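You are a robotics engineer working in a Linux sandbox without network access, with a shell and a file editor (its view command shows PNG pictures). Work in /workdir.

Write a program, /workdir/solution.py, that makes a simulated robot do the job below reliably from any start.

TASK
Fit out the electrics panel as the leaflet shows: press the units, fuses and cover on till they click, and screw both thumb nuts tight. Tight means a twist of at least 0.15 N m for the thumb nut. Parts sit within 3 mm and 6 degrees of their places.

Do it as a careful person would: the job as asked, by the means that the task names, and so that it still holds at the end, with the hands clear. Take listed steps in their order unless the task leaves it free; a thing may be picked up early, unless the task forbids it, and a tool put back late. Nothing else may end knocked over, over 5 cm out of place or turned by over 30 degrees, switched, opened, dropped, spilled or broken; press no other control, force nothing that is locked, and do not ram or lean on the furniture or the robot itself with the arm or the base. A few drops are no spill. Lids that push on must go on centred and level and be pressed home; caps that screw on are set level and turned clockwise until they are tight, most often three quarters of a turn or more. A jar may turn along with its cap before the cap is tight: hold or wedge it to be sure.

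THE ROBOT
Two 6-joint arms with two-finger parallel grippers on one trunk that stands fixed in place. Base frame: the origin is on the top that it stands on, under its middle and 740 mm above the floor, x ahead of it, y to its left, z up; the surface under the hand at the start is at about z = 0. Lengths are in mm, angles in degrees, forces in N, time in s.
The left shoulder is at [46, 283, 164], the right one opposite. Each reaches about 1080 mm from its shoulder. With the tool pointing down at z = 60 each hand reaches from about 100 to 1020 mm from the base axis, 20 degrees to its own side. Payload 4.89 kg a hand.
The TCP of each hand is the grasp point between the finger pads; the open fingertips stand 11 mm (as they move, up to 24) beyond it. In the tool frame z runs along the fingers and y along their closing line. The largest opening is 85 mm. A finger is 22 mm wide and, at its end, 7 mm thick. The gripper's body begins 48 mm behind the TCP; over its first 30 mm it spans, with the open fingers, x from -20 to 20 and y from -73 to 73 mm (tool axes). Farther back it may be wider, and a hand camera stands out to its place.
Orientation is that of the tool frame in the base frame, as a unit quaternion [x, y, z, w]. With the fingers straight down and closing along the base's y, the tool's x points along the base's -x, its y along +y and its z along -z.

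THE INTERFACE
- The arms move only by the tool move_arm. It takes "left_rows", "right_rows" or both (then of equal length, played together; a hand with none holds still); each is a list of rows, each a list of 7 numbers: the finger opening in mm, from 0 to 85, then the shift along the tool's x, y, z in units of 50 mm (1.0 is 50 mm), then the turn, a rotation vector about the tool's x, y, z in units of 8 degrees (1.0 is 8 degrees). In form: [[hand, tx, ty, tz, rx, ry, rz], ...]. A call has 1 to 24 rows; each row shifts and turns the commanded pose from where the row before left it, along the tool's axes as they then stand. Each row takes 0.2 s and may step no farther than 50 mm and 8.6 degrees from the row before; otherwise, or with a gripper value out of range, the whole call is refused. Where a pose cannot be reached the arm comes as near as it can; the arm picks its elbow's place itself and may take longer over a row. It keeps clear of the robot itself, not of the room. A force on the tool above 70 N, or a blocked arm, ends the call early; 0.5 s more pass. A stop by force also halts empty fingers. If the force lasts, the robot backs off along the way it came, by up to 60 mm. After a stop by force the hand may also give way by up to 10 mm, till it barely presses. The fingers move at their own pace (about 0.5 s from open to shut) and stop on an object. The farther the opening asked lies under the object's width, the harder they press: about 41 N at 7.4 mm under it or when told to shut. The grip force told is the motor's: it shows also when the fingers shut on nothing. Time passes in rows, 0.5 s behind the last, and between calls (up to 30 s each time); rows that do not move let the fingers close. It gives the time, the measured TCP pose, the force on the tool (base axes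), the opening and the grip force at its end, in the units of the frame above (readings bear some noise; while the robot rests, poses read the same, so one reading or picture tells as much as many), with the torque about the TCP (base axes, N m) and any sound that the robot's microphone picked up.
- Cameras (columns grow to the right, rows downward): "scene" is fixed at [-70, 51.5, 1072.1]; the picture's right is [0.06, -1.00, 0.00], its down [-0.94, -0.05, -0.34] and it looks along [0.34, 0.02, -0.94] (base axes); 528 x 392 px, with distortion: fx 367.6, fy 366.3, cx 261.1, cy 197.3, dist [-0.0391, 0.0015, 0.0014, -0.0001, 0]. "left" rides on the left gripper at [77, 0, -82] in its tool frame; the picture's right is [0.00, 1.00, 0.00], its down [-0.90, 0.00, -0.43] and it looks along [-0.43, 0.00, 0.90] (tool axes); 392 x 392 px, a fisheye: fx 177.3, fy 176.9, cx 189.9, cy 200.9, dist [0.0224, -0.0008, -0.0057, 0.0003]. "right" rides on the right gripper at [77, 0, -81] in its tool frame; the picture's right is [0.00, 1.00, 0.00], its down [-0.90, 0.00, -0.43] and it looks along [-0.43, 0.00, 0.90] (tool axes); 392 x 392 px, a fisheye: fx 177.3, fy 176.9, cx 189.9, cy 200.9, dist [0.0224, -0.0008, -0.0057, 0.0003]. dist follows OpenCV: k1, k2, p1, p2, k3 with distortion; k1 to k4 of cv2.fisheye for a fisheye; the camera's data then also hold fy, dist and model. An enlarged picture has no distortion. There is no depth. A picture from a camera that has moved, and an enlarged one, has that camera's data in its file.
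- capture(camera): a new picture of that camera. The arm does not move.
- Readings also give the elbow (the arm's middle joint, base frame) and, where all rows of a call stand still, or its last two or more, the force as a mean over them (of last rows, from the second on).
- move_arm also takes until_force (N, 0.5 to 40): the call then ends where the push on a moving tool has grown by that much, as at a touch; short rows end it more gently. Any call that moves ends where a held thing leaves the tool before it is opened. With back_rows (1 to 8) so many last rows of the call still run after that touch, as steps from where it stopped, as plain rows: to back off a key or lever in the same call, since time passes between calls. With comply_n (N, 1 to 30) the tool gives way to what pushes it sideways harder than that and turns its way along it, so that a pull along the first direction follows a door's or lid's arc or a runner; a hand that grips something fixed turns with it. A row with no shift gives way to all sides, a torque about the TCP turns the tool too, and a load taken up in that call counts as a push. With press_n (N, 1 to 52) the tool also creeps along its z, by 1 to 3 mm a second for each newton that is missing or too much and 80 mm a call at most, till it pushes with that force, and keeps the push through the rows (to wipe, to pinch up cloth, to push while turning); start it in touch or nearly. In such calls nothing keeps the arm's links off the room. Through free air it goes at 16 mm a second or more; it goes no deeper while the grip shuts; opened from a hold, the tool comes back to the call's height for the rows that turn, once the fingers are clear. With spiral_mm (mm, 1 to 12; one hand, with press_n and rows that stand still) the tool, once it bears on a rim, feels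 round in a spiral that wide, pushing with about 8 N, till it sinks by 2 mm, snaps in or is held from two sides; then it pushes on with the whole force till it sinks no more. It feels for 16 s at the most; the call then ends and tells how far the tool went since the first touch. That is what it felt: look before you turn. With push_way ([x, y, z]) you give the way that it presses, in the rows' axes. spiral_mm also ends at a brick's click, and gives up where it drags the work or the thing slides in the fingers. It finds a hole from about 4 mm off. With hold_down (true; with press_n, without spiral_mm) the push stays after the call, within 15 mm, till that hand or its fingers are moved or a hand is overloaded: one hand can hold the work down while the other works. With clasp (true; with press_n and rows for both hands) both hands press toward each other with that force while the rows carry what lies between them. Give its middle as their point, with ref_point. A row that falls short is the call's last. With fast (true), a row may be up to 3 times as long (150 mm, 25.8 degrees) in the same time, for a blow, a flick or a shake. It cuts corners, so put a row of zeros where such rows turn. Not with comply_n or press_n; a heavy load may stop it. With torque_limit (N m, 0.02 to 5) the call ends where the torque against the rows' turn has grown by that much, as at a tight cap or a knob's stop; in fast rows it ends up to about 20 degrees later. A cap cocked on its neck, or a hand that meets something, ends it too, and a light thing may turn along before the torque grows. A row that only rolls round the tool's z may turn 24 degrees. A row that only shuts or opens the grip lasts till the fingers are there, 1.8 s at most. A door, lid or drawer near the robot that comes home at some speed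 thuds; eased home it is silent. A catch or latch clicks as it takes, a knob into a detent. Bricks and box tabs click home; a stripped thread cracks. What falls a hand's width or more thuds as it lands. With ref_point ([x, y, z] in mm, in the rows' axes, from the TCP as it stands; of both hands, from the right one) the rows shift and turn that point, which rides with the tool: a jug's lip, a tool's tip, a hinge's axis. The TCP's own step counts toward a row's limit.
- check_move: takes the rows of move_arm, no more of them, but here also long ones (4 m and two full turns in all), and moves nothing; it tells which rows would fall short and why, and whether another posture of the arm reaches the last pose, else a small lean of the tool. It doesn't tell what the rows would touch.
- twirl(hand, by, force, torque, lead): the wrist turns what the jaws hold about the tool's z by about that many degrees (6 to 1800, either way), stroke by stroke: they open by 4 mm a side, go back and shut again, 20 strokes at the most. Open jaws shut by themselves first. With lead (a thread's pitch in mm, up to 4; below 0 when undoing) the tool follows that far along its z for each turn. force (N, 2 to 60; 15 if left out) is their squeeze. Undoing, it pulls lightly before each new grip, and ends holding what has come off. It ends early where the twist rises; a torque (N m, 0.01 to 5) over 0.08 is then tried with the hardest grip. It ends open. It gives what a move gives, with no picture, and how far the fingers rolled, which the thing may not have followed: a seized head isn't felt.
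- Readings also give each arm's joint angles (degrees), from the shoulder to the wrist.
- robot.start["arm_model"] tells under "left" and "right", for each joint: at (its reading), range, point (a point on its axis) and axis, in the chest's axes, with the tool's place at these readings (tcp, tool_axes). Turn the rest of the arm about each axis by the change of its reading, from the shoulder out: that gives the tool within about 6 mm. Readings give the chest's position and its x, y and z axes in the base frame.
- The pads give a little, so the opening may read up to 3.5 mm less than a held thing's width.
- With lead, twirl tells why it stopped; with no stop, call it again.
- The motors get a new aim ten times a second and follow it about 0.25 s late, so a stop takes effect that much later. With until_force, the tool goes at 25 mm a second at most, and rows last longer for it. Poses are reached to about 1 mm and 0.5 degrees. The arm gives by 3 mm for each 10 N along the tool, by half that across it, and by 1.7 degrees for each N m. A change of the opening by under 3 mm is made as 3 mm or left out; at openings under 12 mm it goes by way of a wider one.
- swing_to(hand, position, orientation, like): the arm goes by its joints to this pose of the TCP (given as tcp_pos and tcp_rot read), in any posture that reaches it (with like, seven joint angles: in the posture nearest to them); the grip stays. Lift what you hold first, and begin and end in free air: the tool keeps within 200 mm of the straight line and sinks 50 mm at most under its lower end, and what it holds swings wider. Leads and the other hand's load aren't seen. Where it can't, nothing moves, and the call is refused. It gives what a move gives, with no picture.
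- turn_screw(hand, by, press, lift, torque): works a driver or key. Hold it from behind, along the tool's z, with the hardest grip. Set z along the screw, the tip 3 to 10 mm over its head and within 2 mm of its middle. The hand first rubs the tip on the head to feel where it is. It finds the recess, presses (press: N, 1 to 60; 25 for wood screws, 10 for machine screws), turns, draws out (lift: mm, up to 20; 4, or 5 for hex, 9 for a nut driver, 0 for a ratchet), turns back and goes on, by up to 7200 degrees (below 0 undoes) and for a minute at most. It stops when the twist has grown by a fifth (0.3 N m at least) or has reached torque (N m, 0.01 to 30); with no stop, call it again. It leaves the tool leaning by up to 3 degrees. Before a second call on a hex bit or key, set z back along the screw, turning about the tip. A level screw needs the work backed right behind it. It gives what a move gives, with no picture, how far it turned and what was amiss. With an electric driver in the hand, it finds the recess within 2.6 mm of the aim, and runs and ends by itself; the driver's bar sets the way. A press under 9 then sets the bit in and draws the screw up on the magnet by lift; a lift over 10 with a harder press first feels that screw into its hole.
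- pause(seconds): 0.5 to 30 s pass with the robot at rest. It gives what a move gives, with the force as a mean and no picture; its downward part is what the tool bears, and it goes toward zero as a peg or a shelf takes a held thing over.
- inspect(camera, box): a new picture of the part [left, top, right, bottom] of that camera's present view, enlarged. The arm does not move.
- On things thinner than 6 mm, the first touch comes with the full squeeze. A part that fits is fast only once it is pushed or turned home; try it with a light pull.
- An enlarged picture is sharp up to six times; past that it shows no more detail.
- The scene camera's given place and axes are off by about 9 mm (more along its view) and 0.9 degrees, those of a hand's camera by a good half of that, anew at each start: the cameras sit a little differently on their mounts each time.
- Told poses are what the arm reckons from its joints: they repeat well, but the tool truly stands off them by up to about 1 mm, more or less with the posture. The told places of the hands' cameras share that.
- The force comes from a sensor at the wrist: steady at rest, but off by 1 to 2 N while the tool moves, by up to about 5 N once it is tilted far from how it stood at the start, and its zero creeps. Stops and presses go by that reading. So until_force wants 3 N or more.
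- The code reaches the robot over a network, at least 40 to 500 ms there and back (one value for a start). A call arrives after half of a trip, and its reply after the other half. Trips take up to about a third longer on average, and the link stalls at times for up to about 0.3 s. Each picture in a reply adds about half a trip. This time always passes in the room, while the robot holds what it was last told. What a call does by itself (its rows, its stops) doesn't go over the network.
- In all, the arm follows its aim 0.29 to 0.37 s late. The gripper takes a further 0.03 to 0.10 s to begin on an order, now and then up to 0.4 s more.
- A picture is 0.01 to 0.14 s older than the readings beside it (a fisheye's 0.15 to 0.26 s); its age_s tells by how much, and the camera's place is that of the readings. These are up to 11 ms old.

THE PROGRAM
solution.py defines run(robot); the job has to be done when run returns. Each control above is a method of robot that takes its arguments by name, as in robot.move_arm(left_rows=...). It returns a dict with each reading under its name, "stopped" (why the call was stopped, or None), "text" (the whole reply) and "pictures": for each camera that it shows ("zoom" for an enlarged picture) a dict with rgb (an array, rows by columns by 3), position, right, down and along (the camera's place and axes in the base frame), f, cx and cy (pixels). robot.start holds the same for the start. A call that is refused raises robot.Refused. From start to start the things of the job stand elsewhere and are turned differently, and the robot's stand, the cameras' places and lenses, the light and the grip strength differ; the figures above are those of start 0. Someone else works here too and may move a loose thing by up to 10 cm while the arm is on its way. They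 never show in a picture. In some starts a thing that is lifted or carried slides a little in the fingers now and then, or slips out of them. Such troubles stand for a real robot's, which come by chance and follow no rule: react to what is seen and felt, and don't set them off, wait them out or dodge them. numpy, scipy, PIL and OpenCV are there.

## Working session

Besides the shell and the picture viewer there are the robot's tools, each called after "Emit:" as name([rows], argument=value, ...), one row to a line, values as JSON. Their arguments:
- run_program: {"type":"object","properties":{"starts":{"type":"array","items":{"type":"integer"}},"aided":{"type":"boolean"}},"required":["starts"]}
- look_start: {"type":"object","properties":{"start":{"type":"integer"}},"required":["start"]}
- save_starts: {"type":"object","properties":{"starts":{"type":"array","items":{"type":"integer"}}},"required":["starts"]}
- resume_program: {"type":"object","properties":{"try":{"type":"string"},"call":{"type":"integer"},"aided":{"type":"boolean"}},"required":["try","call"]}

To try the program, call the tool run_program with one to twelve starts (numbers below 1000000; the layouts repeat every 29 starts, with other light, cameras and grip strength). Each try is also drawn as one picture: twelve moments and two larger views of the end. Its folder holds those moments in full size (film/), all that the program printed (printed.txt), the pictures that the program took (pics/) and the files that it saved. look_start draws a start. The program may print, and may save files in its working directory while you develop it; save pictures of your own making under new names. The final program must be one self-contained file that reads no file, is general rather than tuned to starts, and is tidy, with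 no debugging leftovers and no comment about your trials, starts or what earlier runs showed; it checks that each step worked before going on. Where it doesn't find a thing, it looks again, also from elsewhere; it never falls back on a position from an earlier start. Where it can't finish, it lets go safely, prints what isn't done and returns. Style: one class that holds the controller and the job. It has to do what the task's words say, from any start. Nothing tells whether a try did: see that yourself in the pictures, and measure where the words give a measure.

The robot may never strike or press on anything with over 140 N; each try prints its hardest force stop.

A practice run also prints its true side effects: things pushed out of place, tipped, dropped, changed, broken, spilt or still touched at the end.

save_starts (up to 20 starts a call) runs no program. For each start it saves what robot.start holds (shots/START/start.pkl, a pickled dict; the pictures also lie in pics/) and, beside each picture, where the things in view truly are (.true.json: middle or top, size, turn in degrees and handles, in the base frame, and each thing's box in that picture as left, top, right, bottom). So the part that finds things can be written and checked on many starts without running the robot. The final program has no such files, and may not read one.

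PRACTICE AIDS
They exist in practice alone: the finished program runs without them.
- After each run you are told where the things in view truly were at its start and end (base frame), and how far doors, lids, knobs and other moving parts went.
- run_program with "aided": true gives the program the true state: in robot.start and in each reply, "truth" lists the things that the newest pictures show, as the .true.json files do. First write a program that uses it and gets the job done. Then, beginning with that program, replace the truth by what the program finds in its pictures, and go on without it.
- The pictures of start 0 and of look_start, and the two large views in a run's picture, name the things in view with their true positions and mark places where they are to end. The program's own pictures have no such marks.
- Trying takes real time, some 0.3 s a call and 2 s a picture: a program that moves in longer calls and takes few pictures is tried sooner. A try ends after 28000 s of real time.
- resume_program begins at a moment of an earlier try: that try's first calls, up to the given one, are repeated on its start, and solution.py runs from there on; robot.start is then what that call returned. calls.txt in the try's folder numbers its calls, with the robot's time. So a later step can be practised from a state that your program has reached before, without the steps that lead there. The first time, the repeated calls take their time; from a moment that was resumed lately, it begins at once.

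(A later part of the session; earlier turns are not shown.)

```bash
cd /workdir/dev; cat src/n_look.py
```

```text
    def vantages(self, hand, point, radius, count, part):
        """Tool poses from which the hand's camera sees a ball round the point from different sides."""
        options = []
        for yaw, bearing, slant, farther in itertools.product(range(0, 360, 30), (0, -50, 50, -95, 95), (28, 12), (0, 80)):
            way = turn(Z * (yaw + bearing)) @ turn(Y * -slant) @ Z
            T = self.camera_at(hand, point + (225 + radius / 2 + farther) * way, yaw)
            q = solve_arm(hand, T)
            if q is not None:
                aside = angle_between(-way, (T @ self.mount[hand])[:3, 2]) + radius / 3
                options.append((T, q, way, slant / 4 - farther / 10 - 2 * max(aside - 45, 0)))
        if not options:
            return []
        poses, joints, ways, merits = (np.array(column) for column in zip(*options))
        merits += self.random.normal(0, 8 * misses_at(part, point), len(merits))
        merits[self.room(hand, joints, hand_balls(85), self.obstacles(), self.joints(OTHER[hand])) < 24] = -np.inf
        ring = point + np.c_[outline(6) * min(radius * 0.6, 25), np.full(6, 5)]
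        tall = [s for s in self.obstacles(but=part) if s.corners[..., 2].max() > 60]
        chosen, last, spread = [], self.joints(hand), np.full(len(poses), 42.0)
        while len(chosen) < count:
            worth = merits + spread - np.abs((joints - last) * JOINT_SWING).max(1) / (30 if chosen else 60)
            best = worth.argmax()
            if worth[best] < -60:
                break
            eye = (poses[best] @ self.mount[hand])[:3, 3]
            merits[best] = -np.inf
            if np.mean(hidden(ring, eye, tall) | shaded(ring, eye, *self.arms_in_view(hand, joints[best]))) < 0.3:
                chosen.append(poses[best])
                last, spread = joints[best], np.minimum(spread, angle_between(ways, ways[best]))
        return chosen

    def tour(self, hand, point, radius, part):
        """Takes the hand to up to three vantages of a ball round the point, and yields at each."""
        self.make_room(hand, point)
        for T in self.vantages(hand, point, radius, 3, part):
            try:
                self.go(hand, T, 85, exact=1.9)
            except RuntimeError:
                self.trouble()
                continue
            yield

    def survey(self):
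        """Pictures of the whole table from above. Each further survey takes them from somewhat other places."""
        views, shift = [], self.random.uniform(-30, 30, 3) * bool(self.cast)
        for hand, place in STATIONS:
            under = np.array([*place, 0.0])
            self.make_room(hand, under)
            self.go(hand, self.camera_at(hand, under + 400 * Z + shift, 0), 85, exact=1.9)
            views += [self.look(hand, under + [30, aside, 0], 175) for aside in (-135, 135)]
        return views

    def panel_views(self, hand, panel):
        """Pairs of pictures of the panel, with the hand turned differently for each."""
        self.make_room(hand, panel[:3, 3])
        pairs = []
        for yaw, ahead, aside in ((-75, -25, 120), (-15, -70, -50), (25, -70, 40), (95, -5, -120)):
            place = apply(panel, (ahead, -aside * SIDE[hand], 300))
            self.go(hand, self.camera_at(hand, place, -yaw * SIDE[hand]), 85, exact=1.9)
            pairs.append([self.look(hand, apply(panel, spot), 95) for spot in PANEL_SPOTS])
        return pairs

    def compare(self, part, earlier):
        """Takes some of the first views again, to see what has come since and is not another part."""
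        views, others = [], [other for other in self.parts if other is not part and other.pose is not None]
        for before in earlier:
            hand = before.hand
            self.make_room(hand, before.tool[:3, 3])
            if np.abs(difference(before.tool, self.tool(hand))).max() > 2:
                self.go(hand, before.tool, 85, exact=1.0)
            views.append(changes(self.look(hand, *before.ball), before, self.cast[hand], others))
        return views

    def first_views_of(self, part, hand, count):
        """Of the hand's first views, so many that show the part's place best, in the order in which they were taken."""
        point = part.pose[:3, 3]
        tall = self.obstacles(but=part, near=(point, 200))
        views = [view for view in self.first_views if view.hand == hand and in_picture(view, project(view, point), 25)
                 and not hidden(point[None] + 5 * Z, view.camera[:3, 3], tall + view.screens)[0]]
        return [views[i] for i in sorted(np.argsort([np.linalg.norm(view.ball[0] - point) + view.ball[1] for view in views])[:count])]

    def on_panel(self, point, margin):
        return gaps(point * [1, 1, 0] + Z * (PANEL_TOP - 5), placed(BOARD[:1], self.panel["right"])) < margin

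    def sights(self, views, point, radius, blur, solids=(), size=96):
        """The sights of the point in those views that show it."""
        views = [view for view in views if in_picture(view, project(view, point), -radius * view.f / 900)]
        sights = [sight(view, self.cast[view.hand], point, radius, blur, solids, size) for view in views]
        return [s for s in sights if s.shown > 0.15]

    def find_fixture(self, model, views, middle, spread, solids):
        """Where a big thing that stands level is, within the spread (x, y, yaw) of the middle."""
        point = middle + model.hull.mean(0)
        sights = self.sights(views, point, max(spread) + max(model.size) / 2 + 30, 5, solids, 144)
        poses = np.array([pose(middle + [x, y, 0], turn(Z * yaw))
                          for x, y, yaw in self.random.uniform(-1, 1, (500, 3)) * spread])
        scale = coverage(model.skin, poses, sights)[1].mean() * np.mean([s.shown for s in sights] or 0) + 1000

        def merit(some):
            astray = (np.abs(np.c_[some[:, :2, 3] - middle[:2], turn_of(some)[:, 2]]) - spread).clip(0).sum(1)
            return coverage(model.skin, some, sights)[0] / scale + 2 * likeness(model.sketch, some, sights) - astray / 10

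        poses, merits = climb(merit, poses, (16, 16, 0, 0, 0, 3), (24, 16, 10, 8, 6, 4, 4, 3, 3), self.random)
        return poses[0], merits[0]

    def calibrate(self, hand, panel, pairs):
        """Finds from the pairs of views how the hand's camera truly sits, and the panel as this arm reckons it."""
        seen = []
        for views in pairs:
            sights = [s for view, spot in zip(views, PANEL_SPOTS)
                      for s in self.sights([view], apply(panel, spot), 105, 1.5, size=144)]
            poses = jittered(panel[None].repeat(300, 0), (8, 8, 8, 0.2, 0.2, 1.5), self.random)
            poses, _ = climb(lambda some: coverage(PANEL.skin, some, sights)[0], poses, (2.5, 2.5, 4, 0.3, 0.3, 0.8),
                             (12, 8, 6, 4, 4, 3, 3, 3), self.random)
            T, borne = fit_edges(PANEL, poses[0], views, (2.5, 2, 1.5, 1, 1, 0.8), play=0.05, slack=(30,) * 6)
            if borne > 0.4:
                seen.append((views[0].tool, inverse(views[0].camera) @ T))
        if len(seen) < 3:
            raise RuntimeError(f"the {hand} camera did not make out the panel")

        def unpack(x):
            return nudged(self.told_mount[hand], x[:6]), pose((x[6], x[7], 0), turn(Z * x[8]))

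        def misses(x):
            mount, T = unpack(x)
            return np.concatenate([difference(tool @ mount @ there, T) / ([0.6] * 3 + [0.12] * 3) for tool, there in seen]
                                  + [x[:6] / ([8] * 3 + [0.7] * 3)] + [(apply(mount @ there, tips) - tips).ravel() / 0.15 for there in pads])

        pads, tips = [], np.array([[0, 30, 10], [0, -30, 10]])
        x = least_squares(misses, np.r_[np.zeros(6), panel[:2, 3], turn_of(panel)[2]]).x
        self.mount[hand] = unpack(x)[0]
        for opening in (66, 50):
            self.grip(hand, opening)
            self.rest(hand)
            view = self.look(hand, self.tool(hand)[:3, 3], 48)
            view.screens = []
            T, borne = self.refit(pad_shape(self.opening(hand)), view.tool, view, 1.2, (2, 2, 2, 0.3, 0.3, 0.3))
            self.say("pads", hand, round(borne, 2), difference(inverse(view.tool) @ T, np.eye(4)))
            if borne > 0.5:
                pads.append(inverse(view.camera) @ T)
        self.mount[hand], self.panel[hand] = unpack(least_squares(misses, x).x)

    def refit(self, model, T, view, reach, slack):
        """Fits a shape that is nearly at T to one view. The slack is along the axes of the tool that took it."""
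        shifts = np.vstack([np.zeros(2), outline(6) * 1.4 * reach]) @ view.camera[:3, :2].T
        fits = [fit_edges(model, T, [view], reach * np.array([1.4, 1, 0.8, 0.6, 0.5]), 0.05, slack, view.tool[:3, :3], moved(T, shift))
                for shift in shifts]
        return max(fits, key=lambda fit: fit[1] - 0.004 * np.sum((difference(fit[0], T)[:3] / max(slack[:3])) ** 2))

    def settled(self, model, poses, ground):
        """The poses raised or lowered till the shape rests on the ground."""
        points = model.hull[::len(model.hull) // 60 + 1] @ poses[:, :3, :3].transpose(0, 2, 1) + poses[:, None, :3, 3]
        result = poses.copy()
        result[:, 2, 3] -= (points[..., 2] - heights(points, ground)).min(1)
        return result

    def guesses(self, model, point, spread, count):
        """Ways in which a part may lie near the point: mostly on one of its faces, else leaning."""
        faces = np.array([turn(v) for v in ((0, 0, 0), (0, 0, 0), (180, 0, 0), (90, 0, 0), (-90, 0, 0), (0, 90, 0), (0, -90, 0))])
        leans = self.random.normal(0, 25, (count, 3)) * (self.random.random((count, 1)) < 0.6)
        poses = np.tile(pose(point), (count, 1, 1))
        poses[:, :3, :3] = (turn(Z * self.random.uniform(0, 360, (count, 1))) @ turn(leans)
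                            @ faces[self.random.integers(len(faces), size=count)])
        poses[:, :2, 3] += self.random.normal(0, spread / 2, (count, 2))
        return poses

    def search(self, part, views, point, spread, fine):
        """The pose near the point that best explains the views, and how well it does (0 to 1)."""
        model, radius = part.shape, part.radius
        solids = self.obstacles(but=part, near=(point, 250))
        ground = [s for s in solids if gaps(point, [s]) < radius + spread + 10 and s.corners[..., 2].max() < point[2] + radius]
        screens = [s for s in solids if COLOURS.index(s.colour) not in GROUND]
        sights = self.sights(views, point, 1.25 * radius + spread + 5, radius / 14, screens)
        if not sights:
            return None, 0.0
        scale, allowance = len(sights) * np.prod(model.size) ** (2 / 3), 0.0 if views[0].fresh is None else 0.18
        homes = [self.panel[views[0].hand] @ T for T in [part.home, part.seat if part.entered else None] if T is not None]
        homes = [T for T in homes if np.linalg.norm(T[:3, 3] - point) < radius]

        def sunk(T):
            at_home = any(np.linalg.norm((T - home)[:3, 3]) < 6 for home in homes)
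            return 0.0 if at_home else np.mean(gaps(apply(T, model.skin.points), screens) < -3 * fine)

        def merit(poses):
            hovering = np.abs(poses[:, 2, 3] - self.settled(model, poses, ground)[:, 2, 3])
            for T in homes:
                hovering = np.minimum(hovering, np.linalg.norm(poses[:, :3, 3] - T[:3, 3], axis=1))
            return coverage(model.skin, poses, sights)[0] / scale + 1.5 * likeness(model.sketch, poses, sights) - 0.2 * np.log1p((hovering / (4 + radius / 8)) ** 2)

        poses = np.array([*self.settled(model, self.guesses(model, point, spread, 700), ground), *homes * 3])
        step = radius / 10 + spread / 5
        poses, merits = climb(merit, poses, (step, step, step, 14, 14, 14), (70, 50, 40, 30, 24, 20, 16, 16), self.random)
        if not fine:
            colour = np.divide(*coverage(model.skin, poses[:1], sights))[0]
            return poses[0], 0.6 * colour + likeness(model.sketch, poses[:1], sights)[0] - 1.5 * sunk(poses[0]) + allowance
        views = [Record(**{**vars(view), "screens": view.screens + self.screens(part, point)}) for view in views]
        reaches = np.array([3, 2.2, 1.6, 1.2, 1, 0.8]) * np.clip(radius / 25, 0.6, 1.4)
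        poses, borne = map(np.array, zip(*[fit_edges(model, T, views, reaches) for T in distinct(part, poses)[:5] + homes]))
        best = np.argmax(borne + 0.3 * merit(poses))
        colour = np.divide(*coverage(model.skin, poses, sights))[best]
        return poses[best], min(borne[best] + 0.5 * colour, 2.4 * borne[best], 0.8 + 2 * colour) - 2 * sunk(poses[best]) + allowance

    def in_work_area(self, points):
        """Which points lie on the mat and within the robot's reach, not behind the basket or the leaflet."""
        x, y, _ = apply(inverse(self.panel["right"]), points).T
        return (points[:, 0] > 20) & (y > -540) & (y < 560) & (x < np.where(np.abs(y) < 140, 185, 330))

    def resting_places(self, part, view, pixels, solids):
        """Where the part's middle is if it shows at these pixels and rests on something."""
        clearance = np.sort(part.shape.size)[:2].mean() / 2
        points = np.array([rays_to_height(view, pixels, height + clearance) for height in range(130, -1, -2)])
        grounded = heights(points, [s for s in solids if s.corners[..., 2].max() < 130]) >= points[..., 2] - clearance - 0.1
        return points[grounded.argmax(0), np.arange(len(pixels))]

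    def blobs(self, part, views):
        """Places where the views show a patch of about the part's size and colour, the clearest first."""
        skin, solids, size = part.shape.skin, self.obstacles(but=part), np.sort(part.shape.size)
        areas = np.bincount(skin.colours, np.linalg.norm(skin.facing, axis=1))
        found = []
        for view, colour in itertools.product(views, np.flatnonzero(areas > 0.2 * areas.sum())):
            eye, name = view.camera[:3, 3], COLOURS[colour]
            masks = [s for s in solids[len(ROOM):] if alike(s.colour, name) and view.fresh is None]
            masks += view.screens + STAND + self.fixtures["basket"] + self.fixtures["leaflet"]
            shown = evidence(view, self.cast[view.hand])[colour].clip(0) * ~silhouette(view, masks)
            sigma = np.sqrt(size[1] * size[2]) / 3 * view.f / eye[2]
            response = cv2.GaussianBlur(shown, (0, 0), sigma) - cv2.GaussianBlur(shown, (0, 0), 2 * sigma)
            peaks = np.argwhere((response > 0.04) & (response == cv2.dilate(response, np.ones((9, 9)))))
            points = self.resting_places(part, view, peaks[:, ::-1], solids)
            fine = self.in_work_area(points) & ~shaded(points, eye, *view.arms)
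            fine &= ~hidden(points, eye, self.fixtures["basket"] + self.fixtures["leaflet"], 3.0)
            found += zip(response[tuple(peaks[fine].T)] * (0.3 if name == "dark" and colour != areas.argmax() else 1), points[fine])
        places = []
        for _, point in sorted(found, key=lambda blob: -blob[0]):
            if all(np.linalg.norm(point - other) > 0.7 * part.radius + 4 for other in places):
                places.append(point)
        return places

    def spot(self, part, views):
        """Finds roughly how the part lies, if the views show it."""
        best = 0.3
        for rank, point in enumerate(self.blobs(part, views)[:6]):
            T, quality = self.search(part, views, point, 3 + part.radius / 4, fine=False)
            quality -= 0.2 * misses_at(part, point) + 0.02 * rank
            if quality > best:
                best, part.pose, part.examined = quality, T, False
        self.note_spot(part, best)

    def spot_parts(self, views):
        """Looks for the missing parts, the large ones first so that nothing small is seen in them."""
        for part in sorted(self.parts, key=lambda part: -np.sort(part.shape.size)[1:].prod()):
            if part.pose is None:
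                self.spot(part, views)

    def place_fixtures(self, views, panel):
        """Enters the panel with its board, and the leaflet and the basket that stand by it."""
        solids = placed(STRUCTURE, panel)
        leaflet, _ = self.find_fixture(LEAFLET_FOOT, views, apply(panel, (166, 10, 0)), (16, 70, 4), solids)
        basket, _ = self.find_fixture(BASKET, views, apply(panel, (0, 530, 0)), (120, 60, 6), solids)
        self.fixtures.update(room=placed(ROOM, panel) + STAND, unseen=[], panel=solids,
                             leaflet=placed(LEAFLET, leaflet), basket=placed(BASKET.solids, basket))

    def explore(self):
        """Finds the panel and what stands round it, calibrates both cameras on it, and finds the parts."""
        views = self.survey()
        self.cast = {hand: colour_cast([view for view in views if view.hand == hand]) for hand in HANDS}
        panel, quality = self.find_fixture(PLATE, views, np.array([340.0, -20, 0]), (110, 220, 20), STAND)
        self.say("plate", panel[:2, 3], round(quality, 2))
        if quality < 0.8:
            raise RuntimeError("the panel was not found")
        self.place_fixtures(views, panel)
        self.first_views = list(views)
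        for hand in ("right", "left"):
            pairs = self.panel_views(hand, panel)
            self.calibrate(hand, panel, pairs)
            self.first_views += sum(pairs, [])
        for view in self.first_views:
            view.camera = view.tool @ self.mount[view.hand]
        self.place_fixtures(views, between(self.panel["left"], self.panel["right"], 0.5))
        self.keep(views)
        self.spot_parts(views)
        for view in self.first_views:
            view.tones.clear()

    def find_again(self, part):
        """Looks for a part round where it was last, and if that fails all over the table. One that has been carried
        may lie on the dark panel, where it is best seen as a change."""
        point, part.last_at, seat = part.last_at, None, self.panel["right"] @ part.seat
        if part.entered and misses_at(part, seat[:3, 3]) < 2:
            part.pose = seat
        elif point is not None:
            hand = self.hands_for(point)[0]
            if part.picks and self.on_panel(point, 70):
                self.spot(part, self.compare(part, [view for view in self.first_views[2 * len(STATIONS):] if view.hand == hand]))
            if part.pose is None:
                self.spot_parts([self.look(hand, point, 150) for _ in self.tour(hand, point, 150, part)])
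        if part.pose is None and part.snags % 3 != 2:
            self.spot(part, self.compare(part, self.first_views))
        if part.pose is None:
            views = self.survey()
            for other in self.parts:
                if not other.fitted:
                    other.pose = None
            self.spot_parts(views)
        if part.pose is None:
            raise RuntimeError("it is nowhere to be seen")
```

```bash
cd /workdir/dev; cat src/o_hold.py
```

```text
    # ------------------------------------------------------------------------
    # Taking parts
    # ------------------------------------------------------------------------

    def examine(self, part):
        """Looks at a part and its neighbours from close by and from several sides, to find just how they lie."""
        point = part.pose[:3, 3]
        doubts = misses_at(part, point)
        group = [other for other in self.neighbours(part, 25) if not other.examined] + [part]
        for hand in self.hands_for(point)[::-1 if doubts == 2 else 1]:
            if self.on_panel(point, 0) and doubts != 1 and not part.entered:
                rounds = [[view] * len(group) for view in self.compare(part, self.first_views_of(part, hand, 4))]
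            else:
                rounds = [[self.look(hand, one.pose[:3, 3], 1.15 * one.radius + 16) for one in group]
                          for _ in self.tour(hand, point, part.radius, part)]
            if len(rounds) > 1:
                break
        part.examined = False
        for one, views in zip(group, zip(*rounds)):
            T, quality = None, 0.0
            for spread in (6, 12, 8):
                if quality < 0.8:
                    found = self.search(one, views, one.pose[:3, 3], spread, fine=True)
                    T, quality = max((T, quality), found, key=lambda fit: fit[1])
            self.note_exam(one, views, T, quality)
            if quality > (0.45 if doubts and one is part else 0.6):
                one.pose, one.examined = self.tidied(one, T, views), True
        if not part.examined:
            part.misses.append(point)
            self.lose(part, point)
            raise RuntimeError("it was not made out from close by")
        return hand

    def tidied(self, part, T, views):
        """Settles what outlines do not tell: a nut's boss may point up or down, the bar is alike on both sides,
        and an upright flasher hides its plug."""
        if part.name == "thumb nut" and abs(T[2, 2]) > 0.7:
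            flipped, upright = sorted([T, T @ pose(4 * Z, turn(X * 180))], key=lambda way: way[2, 2])
            return flipped if fit_edges(NUT_BOSS, flipped, views, (1, 0.7, 0.6, 0.5), 0.3, (0.4,) * 6)[1] > 0.22 else upright
        if part.name == "clamp bar" and T[2, 2] < 0:
            return T @ pose(rotation=turn(Y * 180))
        if part.name == "flasher" and T[2, 2] > 0.9:
            return frame(T[:3, 3], T[:3, 2], part.pose[:3, 0])
        return T

    def neighbours(self, part, gap):
        """The other loose parts that may lie within the gap of this one, the nearest first."""
        def apart(other):
            return separation(part.shape.solids, part.pose[None], placed(other.shape.solids, other.pose))[0]

        loose = [other for other in self.parts if other is not part and other.pose is not None and not other.fitted]
        return sorted([other for other in loose if apart(other) < gap], key=apart)

    def lose(self, part, point):
        """Forgets where the part is, but for the point that it was last at."""
        if part.hand:
            self.held[part.hand] = None
        part.pose, part.hand, part.last_at = None, None, np.array([*point[:2], 15.0])

    def hands_for(self, point):
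        """Both hands, first the one that is better placed to work at the point."""
        reaches = {hand: np.linalg.norm(point[:2] - ARM_BASE[:2] * [1, SIDE[hand]]) for hand in HANDS}
        return sorted(HANDS, key=lambda hand: reaches[hand] + 1000 * (reaches[hand] < 270))

    def arm_worth(self, hand, poses, solids, other=None):
        """How well the arm takes the tool to all these poses: less near joint ends and near things."""
        joints = [solve_arm(hand, T) for T in poses]
        if any(q is None for q in joints) or np.ptp(joints, axis=0).max() > 70:
            return -np.inf
        room = self.room(hand, joints, NO_BALLS, solids, other).min()
        spare = np.minimum(joints - JOINT_RANGE[:, 0], JOINT_RANGE[:, 1] - joints).min()
        return -np.inf if room < 8 or spare < 3 else min(room, 30) / 30 + min(spare, 25) / 50 - 1.5

    def finger_room(self, part, hold, tools):
        """The gaps between the fingers, as they let go at these poses on the panel, and all that is fitted before the part."""
        earlier = itertools.takewhile(lambda other: other is not part, self.parts)
        solids = PANEL.solids + BOARD[:2] + [s for other in earlier for s in placed(other.shape.solids, other.seat)]
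        return separation(fingers(hold.width + RELEASE, hold.width), tools, solids)

    def limit_bites(self, part):
        """Works out how deep the fingers may take the part from above and still have room at its place."""
        bites = np.arange(2, 34, 0.5)
        for hold in part.holds:
            grasps = np.array([frame(Z * (part.shape.size[2] / 2 - bite + tip_reach(hold.width)), -Z, np.cross(hold.axis, -Z))
                               for bite in bites])
            free = np.array([self.finger_room(part, hold, part.seat @ turned @ grasps) for turned in part.turns[:4]]) > 0.3
            free = free.all(0) if part.name == "thumb nut" else free.any(0)
            hold.deepest = bites[np.argmin(np.r_[free, False]) - 1] - 1.5 if free[0] else 0

    def seatings(self, part, hand, hold, grasp, slack=0.0):
        """Yields the part's poses on the panel at which the hand can seat it when held like this, with their worths."""
        if can_fit_by(part, hold, grasp[None], slack)[0]:
            seats = part.seat @ np.array(part.turns)
            solids = self.obstacles(but=part, near=(apply(self.panel[hand], part.seat[:3, 3]), 400))
            for seat, gap in zip(seats, self.finger_room(part, hold, seats @ grasp)):
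                T = self.panel[hand] @ seat @ grasp
                worth = self.arm_worth(hand, [T, moved(T, 60 * Z)], solids) if gap > 0.2 - slack / 2 else -np.inf
                if worth > -np.inf:
                    yield worth + min(gap, 3) / 4, seat

    def best_seating(self, part):
        """How the held part is best set on the panel; None if it cannot be."""
        options = self.seatings(part, part.hand, part.hold, inverse(part.in_hand), slack=3.0)
        return max(options, key=lambda option: option[0], default=(0, None))[1]

    def floors(self, solids, below=PANEL_TOP + 1):
        """The mat, the board and the panel as far as their tops are below a height, and the other solids."""
        flat = [np.ptp(s.corners[..., :2], axis=(0, 1)).min() > 175 and s.corners[..., 2].max() < below for s in solids]
        return list(itertools.compress(solids, flat)), list(itertools.compress(solids, np.logical_not(flat)))

    def floors_under(self, part, solids):
        """The floors that the part rests on, set to the height at which it was seen to, and the other solids."""
        floors, others = self.floors(solids, min(apply(part.pose, part.shape.hull)[:, 2].min() + 5, PANEL_TOP + 1))
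        gap = separation(part.shape.solids, part.pose[None], floors)[0]
        return placed(floors, pose(Z * gap * (abs(gap) < 3))), others

    def open_for(self, part, hold, grasps, floors, others):
        """For each grasp: the best opening to come with, what the room for it is worth, and the gap to the floor."""
        tools, openings = part.pose @ grasps, [w for w in hold.width + np.array([14, 9, 6]) if w <= 85]
        above = np.array([separation(fingers(w, hold.width), tools, floors) for w in openings])
        beside = np.array([np.minimum(separation(fingers(w, hold.width), tools, others) + 0.5,
                                      separation(gripper(w), grasps, part.shape.solids)) for w in openings]) * (above > 0.4)
        best = beside.max(0)
        return np.array(openings)[beside.argmax(0)], np.where(best > 1.5, 0.6 * np.log(best.clip(1, 6) / 6), -np.inf), above[-1]

    def grasps_on(self, part, floors, others):
        """Yields grasps by the part's faces: those that it can be fitted by at once, and those to pass it on from."""
        down = -part.pose[2, :3]
        for hold in holds_of(part, unit(np.cross(Z, down) + 1e-6 * X), 6):
            if abs(hold.axis @ down) > (0.7 if hold.breadth else 0.45):
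                continue
            steepest = unit(down - hold.axis * (hold.axis @ down))
            square = max([Z, -Z, np.cross(Z, hold.axis), np.cross(hold.axis, Z)], key=lambda way: way @ down)
            leans = [turn(hold.axis * angle) @ steepest for angle in (0, 12, -12, 25, -25)]
            for way in [square] + [way for way in leans if angle_between(way, square) > 7]:
                if angle_between(way, down) > 50:
                    continue
                g = grasps_of(part, hold, way, centred=angle_between(way, -Z) < 1 and not hold.breadth)
                worth = g.worth - angle_between(way, down) / 60 - min(angle_between(way, square), 30) / 40
                keep = np.flatnonzero(separation(gripper(hold.width), part.pose @ g.tools, floors) > 0.4)
                keep = keep[np.argsort(-worth[keep] - can_fit_by(part, hold, g.tools[keep]))[:70]]
                if not len(keep):
                    continue
                openings, room, above = self.open_for(part, hold, g.tools[keep], floors, others)
                worth = worth[keep] + room - self.random.uniform(0, 0.4 * part.snags)
                onward = np.maximum(onward_worth(part, hold, g.tools[keep]), -3) - 1
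                at_once = np.where(can_fit_by(part, hold, g.tools[keep]), worth, -np.inf)
                for direct, total in ((True, at_once), (False, worth + onward)):
                    for i in np.argsort(-total)[:4]:
                        yield Record(worth=total[i], hold=hold, grasp=g.tools[keep[i]], opening=openings[i], above=above[i], direct=direct)

    def plan_pick(self, part, hands):
        """Yields the grasps that a hand can come to, the best first."""
        solids, around = self.obstacles(but=part), self.obstacles(but=part, near=(part.pose[:3, 3], 220))
        floors, others = self.floors_under(part, around)
        close = [s for s in others if gaps(part.pose[:3, 3], [s]) < part.radius + 90]
        options = [Record(**{**vars(g), "worth": g.worth - 0.3 * rank, "hand": hand, "grasp": g.grasp @ flip})
                   for g in self.grasps_on(part, floors, close) if g.worth > -np.inf
                   for rank, hand in enumerate(hands) for flip in (np.eye(4), HALF_TURN)]
        checked = []
        for option in sorted(options, key=lambda option: -option.worth):
            while checked and max(c.worth for c in checked) > option.worth:
                checked.sort(key=lambda c: c.worth)
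                yield checked.pop()
            T = part.pose @ option.grasp
            line = np.array([backed(T, distance) for distance in (0, 25, 50, 90, 130)])
            option.worth += self.arm_worth(option.hand, [*line[::2], moved(T, 20 * Z)], solids)
            if option.worth > -np.inf:
                whole = gripper(option.opening)
                option.guard = separation(whole, line, GUARDED).min()
                spare = min(separation(whole[-3:], line, around).min() - 6, option.guard, separation(whole, line[1:], others).min() - 2)
                if spare > 0 and (not option.direct or any(self.seatings(part, option.hand, option.hold, option.grasp))):
                    option.worth -= max(8 - spare, 0) / 12
                    checked.append(option)
        yield from sorted(checked, key=lambda c: -c.worth)

    def ways_to_pick(self, part, hands):
        """The best few grasps. Poor ones are among them only when other things have failed."""
        return itertools.islice(itertools.takewhile(lambda plan: plan.worth > -7 - part.snags / 2, self.plan_pick(part, hands)), 20)

    def would_free(self, part, other, T):
        """Whether the part could be picked up if the other one, or it itself, lay at T or (for None) were gone."""
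        place, other.pose = other.pose, T
        freed = any(self.ways_to_pick(part, HANDS))
        other.pose = place
        return freed

    def in_reach(self, hand, T):
        """Asks the robot whether its own guard lets the tool go straight on to T."""
        step = inverse(self.aim[hand]) @ T
        row = np.r_[self.jaws[hand], step[:3, 3] / 50, turn_of(step) / 8].tolist()
        return "fall short" not in self.robot.check_move(**{hand + "_rows": [row]})["text"]

    def pick(self, part, seen_by, may_clear=True):
        """Picks the part up. If there is no way to, it picks up a neighbour that is in the way or drags the part."""
        barred, tries = -np.inf, 0
        for plan in self.ways_to_pick(part, [seen_by, OTHER[seen_by]]):
            if plan.guard < barred + 1.5 or tries > 7:
                continue
            hand, T, tries = plan.hand, part.pose @ plan.grasp, tries + 1
            rise = 22 + tip_reach(plan.hold.width) - apply(inverse(plan.grasp), part.shape.hull)[:, 2].min()
            self.make_room(hand, T[:3, 3])
            line = [backed(T, distance) for distance in np.linspace(rise, max(rise, 130), 4)]
            joints = [solve_arm(hand, T) for T in line]
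            if any(q is None for q in joints):
                continue
            outside = line[np.argmax(self.room(hand, joints, hand_balls(plan.opening), self.obstacles(but=part)).clip(None, 12))]
            try:
                self.go(hand, outside, plan.opening)
            except RuntimeError:
                self.trouble()
                continue
            if self.in_reach(hand, T):
                return self.take(part, plan, line[0], outside)
            barred = min(plan.guard, 12)
        part.snags += 1
        if part.name == "battery" and abs(part.pose[2, 0]) > 0.8 and (plan := self.plan_raising(part)):
            return self.raise_up(part, plan)
        for other in self.neighbours(part, 60) if may_clear and part.snags % 3 else ():
            if self.would_free(part, other, None):
                return self.pick(other, self.examine(other), may_clear=False)
        return self.drag(part, self.plan_drag(part))

    def take(self, part, plan, over, outside):
        """Goes from outside to just over the part, corrects the aim by a picture, grasps the part and lifts it out."""
        hand = plan.hand
        self.say("plan", hand, plan.direct, round(plan.worth, 2), plan.hold.width, plan.grasp[:3, 3], over[:3, 2] * 10, round(plan.guard))
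        self.slide(hand, over, step=25, exact=1.9)
        view = self.look(hand, part.pose[:3, 3], 1.1 * part.radius + 10)
        view.screens += self.screens(part, part.pose[:3, 3])
        found, borne = self.refit(part.shape, part.pose, view, 1.4, (2, 2, 0.1, 0.2, 0.2, 1))
        self.note('pre', part, view, found, borne)
        if borne < 0.35 or np.linalg.norm(difference(found, part.pose)[:3]) > 4:
            self.slide(hand, outside, step=25)
            raise RuntimeError("it is no longer where it was")
        T = found @ plan.grasp
        self.slide(hand, backed(T, np.linalg.norm((over - part.pose @ plan.grasp)[:3, 3]) - 18), exact=1.9)
< truncated lines 239-274 >
... - part.radius for s in around]
        for bearing, length, angle in itertools.chain(short, long):
            shift = length * turn(Z * bearing) @ X
            shares = np.linspace(0, 1, max(length // 6, abs(angle) // 4) + 2)
            motions = np.array([pose(centre + share * shift, turn(Z * share * angle)) @ pose(-centre) for share in shares])
            close = [s for s, distance in zip(around, distances) if distance < length + 5]
            room = separation(part.shape.solids, pose(Z) @ motions @ start, close)
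            grounds = heights(centre + shares[2:, None] * shift, floors)
            if room.min() > min(room[0] - 0.5, 0) and room[-1] > 0 and np.ptp(grounds) < 1 and self.in_work_area((centre + shift)[None])[0]:
                worth = self.spot_worth(part, np.r_[(centre + shift)[:2], grounds[-1]], around)
                options.append((worth - length / 100 - abs(angle) / 90 + self.random.normal(0, 0.5), motions))
        return [motions for _, motions in sorted(options, key=lambda option: -option[0])]

    def plan_drag(self, part):
        """A hand, its pose on the part, and motions that take the part to where it can be picked up, or toward there."""
        centre, solids, shut = part.pose[:3, 3], self.obstacles(but=part), gripper(0)
        around = sum(self.floors_under(part, self.obstacles(but=part, near=(centre, 450))), [])
        slides, stances = self.slides(part, part.pose, around), self.stances(part, around)
        ends = [motions[-1] @ part.pose for motions in slides]
        farthest = sorted(ends, key=lambda T: -np.linalg.norm(T[:3, 3] - centre))[:4]
        onward = (motions[-1] @ T for T in farthest for motions in self.slides(part, T, around)[:25])
        goals = list(itertools.islice((T for T in itertools.chain(ends[:200], onward) if self.would_free(part, part, T)), 6))
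        left = [min((np.linalg.norm(difference(goal, T) * [1, 1, 1, 0.4, 0.4, 0.4]) for goal in goals), default=0) for T in ends]
        for motions in (slides[i] for i in np.argsort(np.round(left), kind="stable") if len(stances)):
            fit = stances
            for motion in motions[::-2]:
                fit = fit[(separation(shut, motion @ fit, GUARDED) > 1) & (separation(shut, motion @ fit, around) > 1.5)]
            for T, hand in itertools.product(fit[:12], self.hands_for(centre)):
                over = np.array([backed(moved(motion @ T, 12 * Z), back) for motion in motions[[0, -1]] for back in (0, 25, 50, 100)])
                if (self.arm_worth(hand, [*over[1::2], T, *(motions[::-2] @ T)], solids) > -np.inf
                        and separation(shut, over, GUARDED + around).min() > 1):
                    return Record(hand=hand, tool=T, motions=motions)
        raise RuntimeError("no way was found to grasp it")

    def drag(self, part, plan):
        """Presses lightly on the part with the shut fingertips and draws it along."""
        hand, T, start = plan.hand, plan.tool, part.pose
        self.say("drag", hand, T[:3, 3], T[:3, 2] * 10, difference(plan.motions[-1] @ start, start))
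        self.make_room(hand, T[:3, 3])
        self.go(hand, backed(moved(T, 12 * Z), 100), 0)
        self.slide(hand, backed(moved(T, 12 * Z), 10), step=25, exact=1.9)
        self.slide(hand, moved(T, 8 * Z), exact=1.9)
        self.lose(part, start[:3, 3])
        if self.feel(hand, moved(T, -6 * Z), 3, 1):
            touch, heavy = self.aim[hand], part.name == "battery"
            pressing = moved(touch, -(2.2 + 3 * heavy) * Z)
            self.slide(hand, pressing)
            self.follow(hand, list(plan.motions @ pressing), until_force=13 + 5 * heavy)
            part.pose, part.examined = self.tool(hand) @ inverse(touch) @ start, False
        self.tell(hand, plan.motions[-1] @ T, "dragged")
        self.slide(hand, moved(self.tool(hand), 12 * Z), step=6)
        self.slide(hand, backed(self.aim[hand], 100), step=20)

    def plan_raising(self, battery):
        """A hand, its grasp on a terminal of the battery that lies on its side, and motions that tip it onto its foot."""
        centre, out = battery.pose[:3, 3], battery.pose[:3, 2]
        solids, axis = self.obstacles(but=battery), unit(np.cross(out, Z))
        others = self.floors_under(battery, self.obstacles(but=battery, near=(centre, 400)))[1]
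        pivot = apply(battery.pose, battery.shape.size / 2 * [-np.sign(battery.pose[2, 0]), 0, -1])
        best, shares = (-np.inf, None), np.linspace(0, 1, 25)
        for terminal, side, lag, slide in itertools.product(battery.shape.solids[2:], (1, -1), (0, 15, 30), (-25, 0, 25, 50)):
            point = apply(battery.pose, terminal.corners.mean((0, 1)))
            T = backed(frame(point + 8 * out - 3 * Z, turn(axis * -8) @ -Z, side * out), tip_reach(13))
            tilts = np.array([pose(pivot + share * (slide * out + Z), turn(axis * 80 * share)) @ pose(-pivot) for share in shares])
            motions = tilts @ np.array([pose(point, turn(axis * -lag * share)) @ pose(-point) for share in shares])
            standing = pose(pivot + slide * out + Z, turn(axis * 90)) @ pose(-pivot) @ battery.pose
            tools = np.array([moved(T, 80 * Z), *(motions[::4] @ T), moved(motions[-1] @ T, 40 * Z)])
            room = min(separation(battery.shape.solids, np.array([standing, *(tilts[4::4] @ battery.pose)]), others).min(),
                       separation(gripper(30), tools, others + GUARDED).min(), 20)
            for hand in HANDS if room > 2 else ():
                reach = min(self.arm_worth(hand, pair, solids) for pair in zip(tools, tools[1:]))
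                worth = reach + room / 10 - lag / 30 - abs(slide) / 50 + self.random.normal(0, 0.1 * battery.snags)
                if worth > best[0]:
                    best = (worth, Record(hand=hand, tool=T, motions=motions))
        return best[1]

    def raise_up(self, battery, plan):
        """On its side the battery is too wide for the fingers, so it is stood up by a terminal."""
        hand, T, out = plan.hand, plan.tool, battery.pose[:3, 2]
        self.say("raise", hand, T[:3, 3], T[:3, 2] * 10, T[:3, 0] * 10, difference(plan.motions[-1] @ battery.pose, battery.pose))
        self.make_room(hand, T[:3, 3])
        self.go(hand, moved(T, 6 * out + 80 * Z), 28)
        self.slide(hand, moved(T, 6 * out + 50 * Z), step=20, exact=1.9)
        self.feel(hand, moved(T, 6 * out), 4, 3)
        self.feel(hand, moved(self.aim[hand], -10 * out), 3, 1)
        self.tell(hand, T, "at terminal")
        self.lose(battery, battery.pose[:3, 3])
        if self.grip(hand, 0) > 8:
            self.tell(hand, T, "gripped")
            self.follow(hand, list(plan.motions @ self.aim[hand]), until_force=25)
            self.tell(hand, plan.motions[-1] @ T, "raised")
        self.grip(hand, 30)
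        self.slide(hand, moved(self.tool(hand), 40 * Z), step=10)

    def close_on(self, hand, part, hold, T, opening, beyond):
        """Feels its way on to T, or a little beyond till it touches, and shuts the fingers on the part."""
        start, advance = self.aim[hand], tip_reach(hold.width) - tip_reach(opening)
        touched = self.feel(hand, backed(T, 3), step=5)
        if not touched:
            touched = self.feel(hand, backed(T, -beyond - (beyond > 0) * advance), step=1)
        self.tell(hand, T, "close_on")
        if touched:
            self.slide(hand, backed(self.tool(hand), advance + 0.5))
        if (T[:3, 3] - self.tool(hand)[:3, 3]) @ T[:3, 2] > 3.5:
            self.slide(hand, start)
            raise RuntimeError("the fingers met something on the way")
        if not hold.width - 4 < self.grip(hand, hold.width - 12) < hold.width + 1.5:
            self.grip(hand, opening)
            self.slide(hand, start)
            raise RuntimeError("the fingers did not shut on it")
        in_hand = inverse(self.tool(hand)) @ part.pose
        if part.hand:
            self.held[part.hand] = None
        part.hand, part.hold, part.in_hand, self.held[hand] = hand, hold, self.between_pads(hold, in_hand), part

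    def between_pads(self, hold, in_hand):
        """A part's pose in the tool frame once the pads have centred it and turned its faces to them."""
        R = in_hand[:3, :3]
        axis = R @ hold.axis if hold.breadth else unit(Y - R[:, 2] * R[1, 2])
        swing = unit(np.cross(axis, Y * np.sign(axis[1]))) * angle_between(axis, Y * np.sign(axis[1]))
        return pose(in_hand[:3, 3] * [1, 0, 1], turn(swing) @ R)

    def is_held(self, part):
        return self.opening(part.hand) > max(self.jaws[part.hand] + 1.5, part.hold.width - 10)

    def measure_held(self, part):
        """Finds from the hand's own camera how the part sits between the pads."""
        hand = part.hand
        if not self.is_held(part):
            raise RuntimeError("it has slipped out of the fingers")
        self.rest(hand)
        view = self.look(hand, (self.tool(hand) @ part.in_hand)[:3, 3], min(1.1 * part.radius + 8, 75))
        T, borne = self.refit(part.shape, view.tool @ part.in_hand, view, 1.2, (1, 0.5, 1, 0.5, 2, 0.5))
        if borne < 0.5:
            slips = itertools.product((-9, -4.5, 0, 4.5, 9), [0], (-4, 0, 4, 8, 12), [0], (-24, -12, 0, 12, 24), [0])
            fits = [fit_edges(part.shape, view.tool @ nudged(part.in_hand, np.array(slip)), [view], (2.5, 1.7, 1.2, 1, 0.7, 0.6),
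                              0.05, (3, 0.5, 3, 0.5, 8, 0.5), view.tool[:3, :3]) for slip in slips]
            T, borne = max([(T, borne), *((slid, share - 0.08) for slid, share in fits)], key=lambda fit: fit[1])
        self.note("held", part, view, T, borne)
        if borne > 0.35:
            part.in_hand = inverse(view.tool) @ T

    def measure_plug(self, part):
        """The round flasher hides its plug from the hand that holds it, so it is shown to the other hand's camera."""
        hand, other, side = part.hand, OTHER[part.hand], SIDE[part.hand]
        point, bottom = np.array([290, 60 * side, 310]), apply(part.in_hand, -Z * (part.shape.size[2] - PLUG_LENGTH) / 2)
        way, toward_eye = (turn(Z * -135 * side) @ turn(Y * -rise) @ X for rise in (20, 65))
        self.park(other)
        views = []
        for roll in (-50, 0, 50):
            self.go(hand, frame(point, way, turn(way * roll) @ Z) @ pose(-bottom), exact=1.9)
            if not views:
                self.go(other, self.camera_at(other, point + 150 * toward_eye, -30 * side), 85, exact=1.9)
            view = self.look(other, apply(self.tool(hand), bottom / 1.5), 36)
            view.camera, view.screens = inverse(self.tool(hand)) @ view.camera, gripper(self.opening(hand))
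            views.append(view)
        self.park(other)
        can = placed(part.shape.solids[:2], np.eye(4))
        T, _ = fit_edges(shape(can), part.in_hand, views, (2.5, 2, 1.5, 1, 0.8), 0.3, (2, 2, 2, 1, 1, 1))
        for view in views:
            view.screens = view.screens + placed(can, T)
        fits = [fit_edges(shape(part.shape.solids[2:], step=1), T @ pose(rotation=turn(Z * angle)), views, (1.2, 1, 0.8, 0.6, 0.5),
                          0.2, (0.2, 0.2, 0.2, 0.1, 0.1, 8)) for angle in range(0, 180, 10)]
        T, borne = max(fits, key=lambda fit: fit[1])
        self.note_plug(part, views, T, fits)
        if borne > 0.35:
            part.in_hand = frame(part.in_hand[:3, 3], part.in_hand[:3, 2], T[:3, 0])

    def plan_handover(self, part, least):
        """The other hand's grasp, and the part's pose at which both arms reach it well."""
        giver, taker, held_by = part.hand, OTHER[part.hand], inverse(part.in_hand)
        options = []
        for g in top_grasps(part, part.hold.axis):
            worth = g.worth + handover_worth(room_beside(part.hold, held_by[None], g)[0])
            for i in np.argsort(-worth)[:3]:
                for grasp in (g.tools[i], g.tools[i] @ HALF_TURN):
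                    if worth[i] > least and any(self.seatings(part, taker, g.hold, grasp)):
                        options.append((worth[i], g.hold, grasp))
        for hold in holds_of(part, part.hold.axis, 2) if not options else ():
            for way in (Z, np.cross(Z, hold.axis), np.cross(hold.axis, Z)):
                g = grasps_of(part, hold, way)
                worth = g.worth + handover_worth(room_beside(part.hold, held_by[None], g)[0]) + onward_worth(part, hold, g.tools)
                options += [(worth.max(), hold, g.tools[worth.argmax()] @ flip) for flip in (np.eye(4), HALF_TURN)]
        solids, best = self.obstacles(), (-np.inf,)
        for worth, hold, grasp in sorted(options, key=lambda option: -option[0])[:6]:
            if worth <= max(best[0], least - 1.5) or separation(gripper(hold.width + 12), (part.in_hand @ grasp)[None], gripper(part.hold.width)[-4:])[0] < 10:
                continue
            ways = {giver: held_by[:3, 2], taker: grasp[:3, 2]}
            across = unit(ways["right"] - ways["left"])
            for _ in range(120):
                down = ways["right"] + ways["left"] + self.random.normal(0, 0.35, 3)
                R = turn(self.random.normal(0, 14, 3)) @ frame((0, 0, 0), Y, -Z)[:3, :3] @ frame((0, 0, 0), across, down)[:3, :3].T
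                P = pose(self.random.uniform((190, -130, 130), (380, 130, 290)), R)
                A, B = P @ held_by, P @ grasp
                total = worth + self.arm_worth(giver, [A, backed(A, 50)], solids) - P[2, 3] / 400 - 0.4 * self.on_panel(P[:3, 3], 25)
                if total > best[0]:
                    total += self.arm_worth(taker, [B, backed(B, 60)], solids, solve_arm(giver, A))
                    if total > best[0] and min(separation(gripper(60), np.array([A, B]), solids)) > 25:
                        best = (total, hold, grasp, P)
        return best[1:]

    def hand_over(self, part, hold, grasp, P):
        giver, taker = part.hand, OTHER[part.hand]
        part.passes += 1
        if self.joints(taker)[0] < 100:
            self.park(taker)
        self.go(giver, P @ inverse(part.in_hand), exact=1.9)
        self.measure_held(part)
        part.pose, width = self.tool(giver) @ part.in_hand, part.hold.width
        opening, T = min(hold.width + 12, 85), part.pose @ grasp
        rise = 22 + tip_reach(hold.width) - apply(inverse(grasp), part.shape.hull)[:, 2].min()
        self.go(taker, backed(T, rise), opening, exact=1.9)
        view = self.look(taker, part.pose[:3, 3], 1.1 * part.radius + 14)
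        view.screens += placed(gripper(self.opening(giver)), self.tool(giver))
        found, borne = self.refit(part.shape, part.pose, view, 1.5, (1, 1, 1, 0.3, 0.3, 0.3))
        self.note("taker", part, view, found, borne)
        if borne > 0.35:
            part.pose = found
        T = part.pose @ grasp
        self.slide(taker, backed(T, rise - 16), exact=1.9)
        self.close_on(taker, part, hold, T, opening, 2.5 if part.name.endswith("fuse") else 0.0)
        self.grip(giver, width + 14)
        self.slide(giver, backed(self.aim[giver], 50), step=20)
        self.measure_held(part)
```

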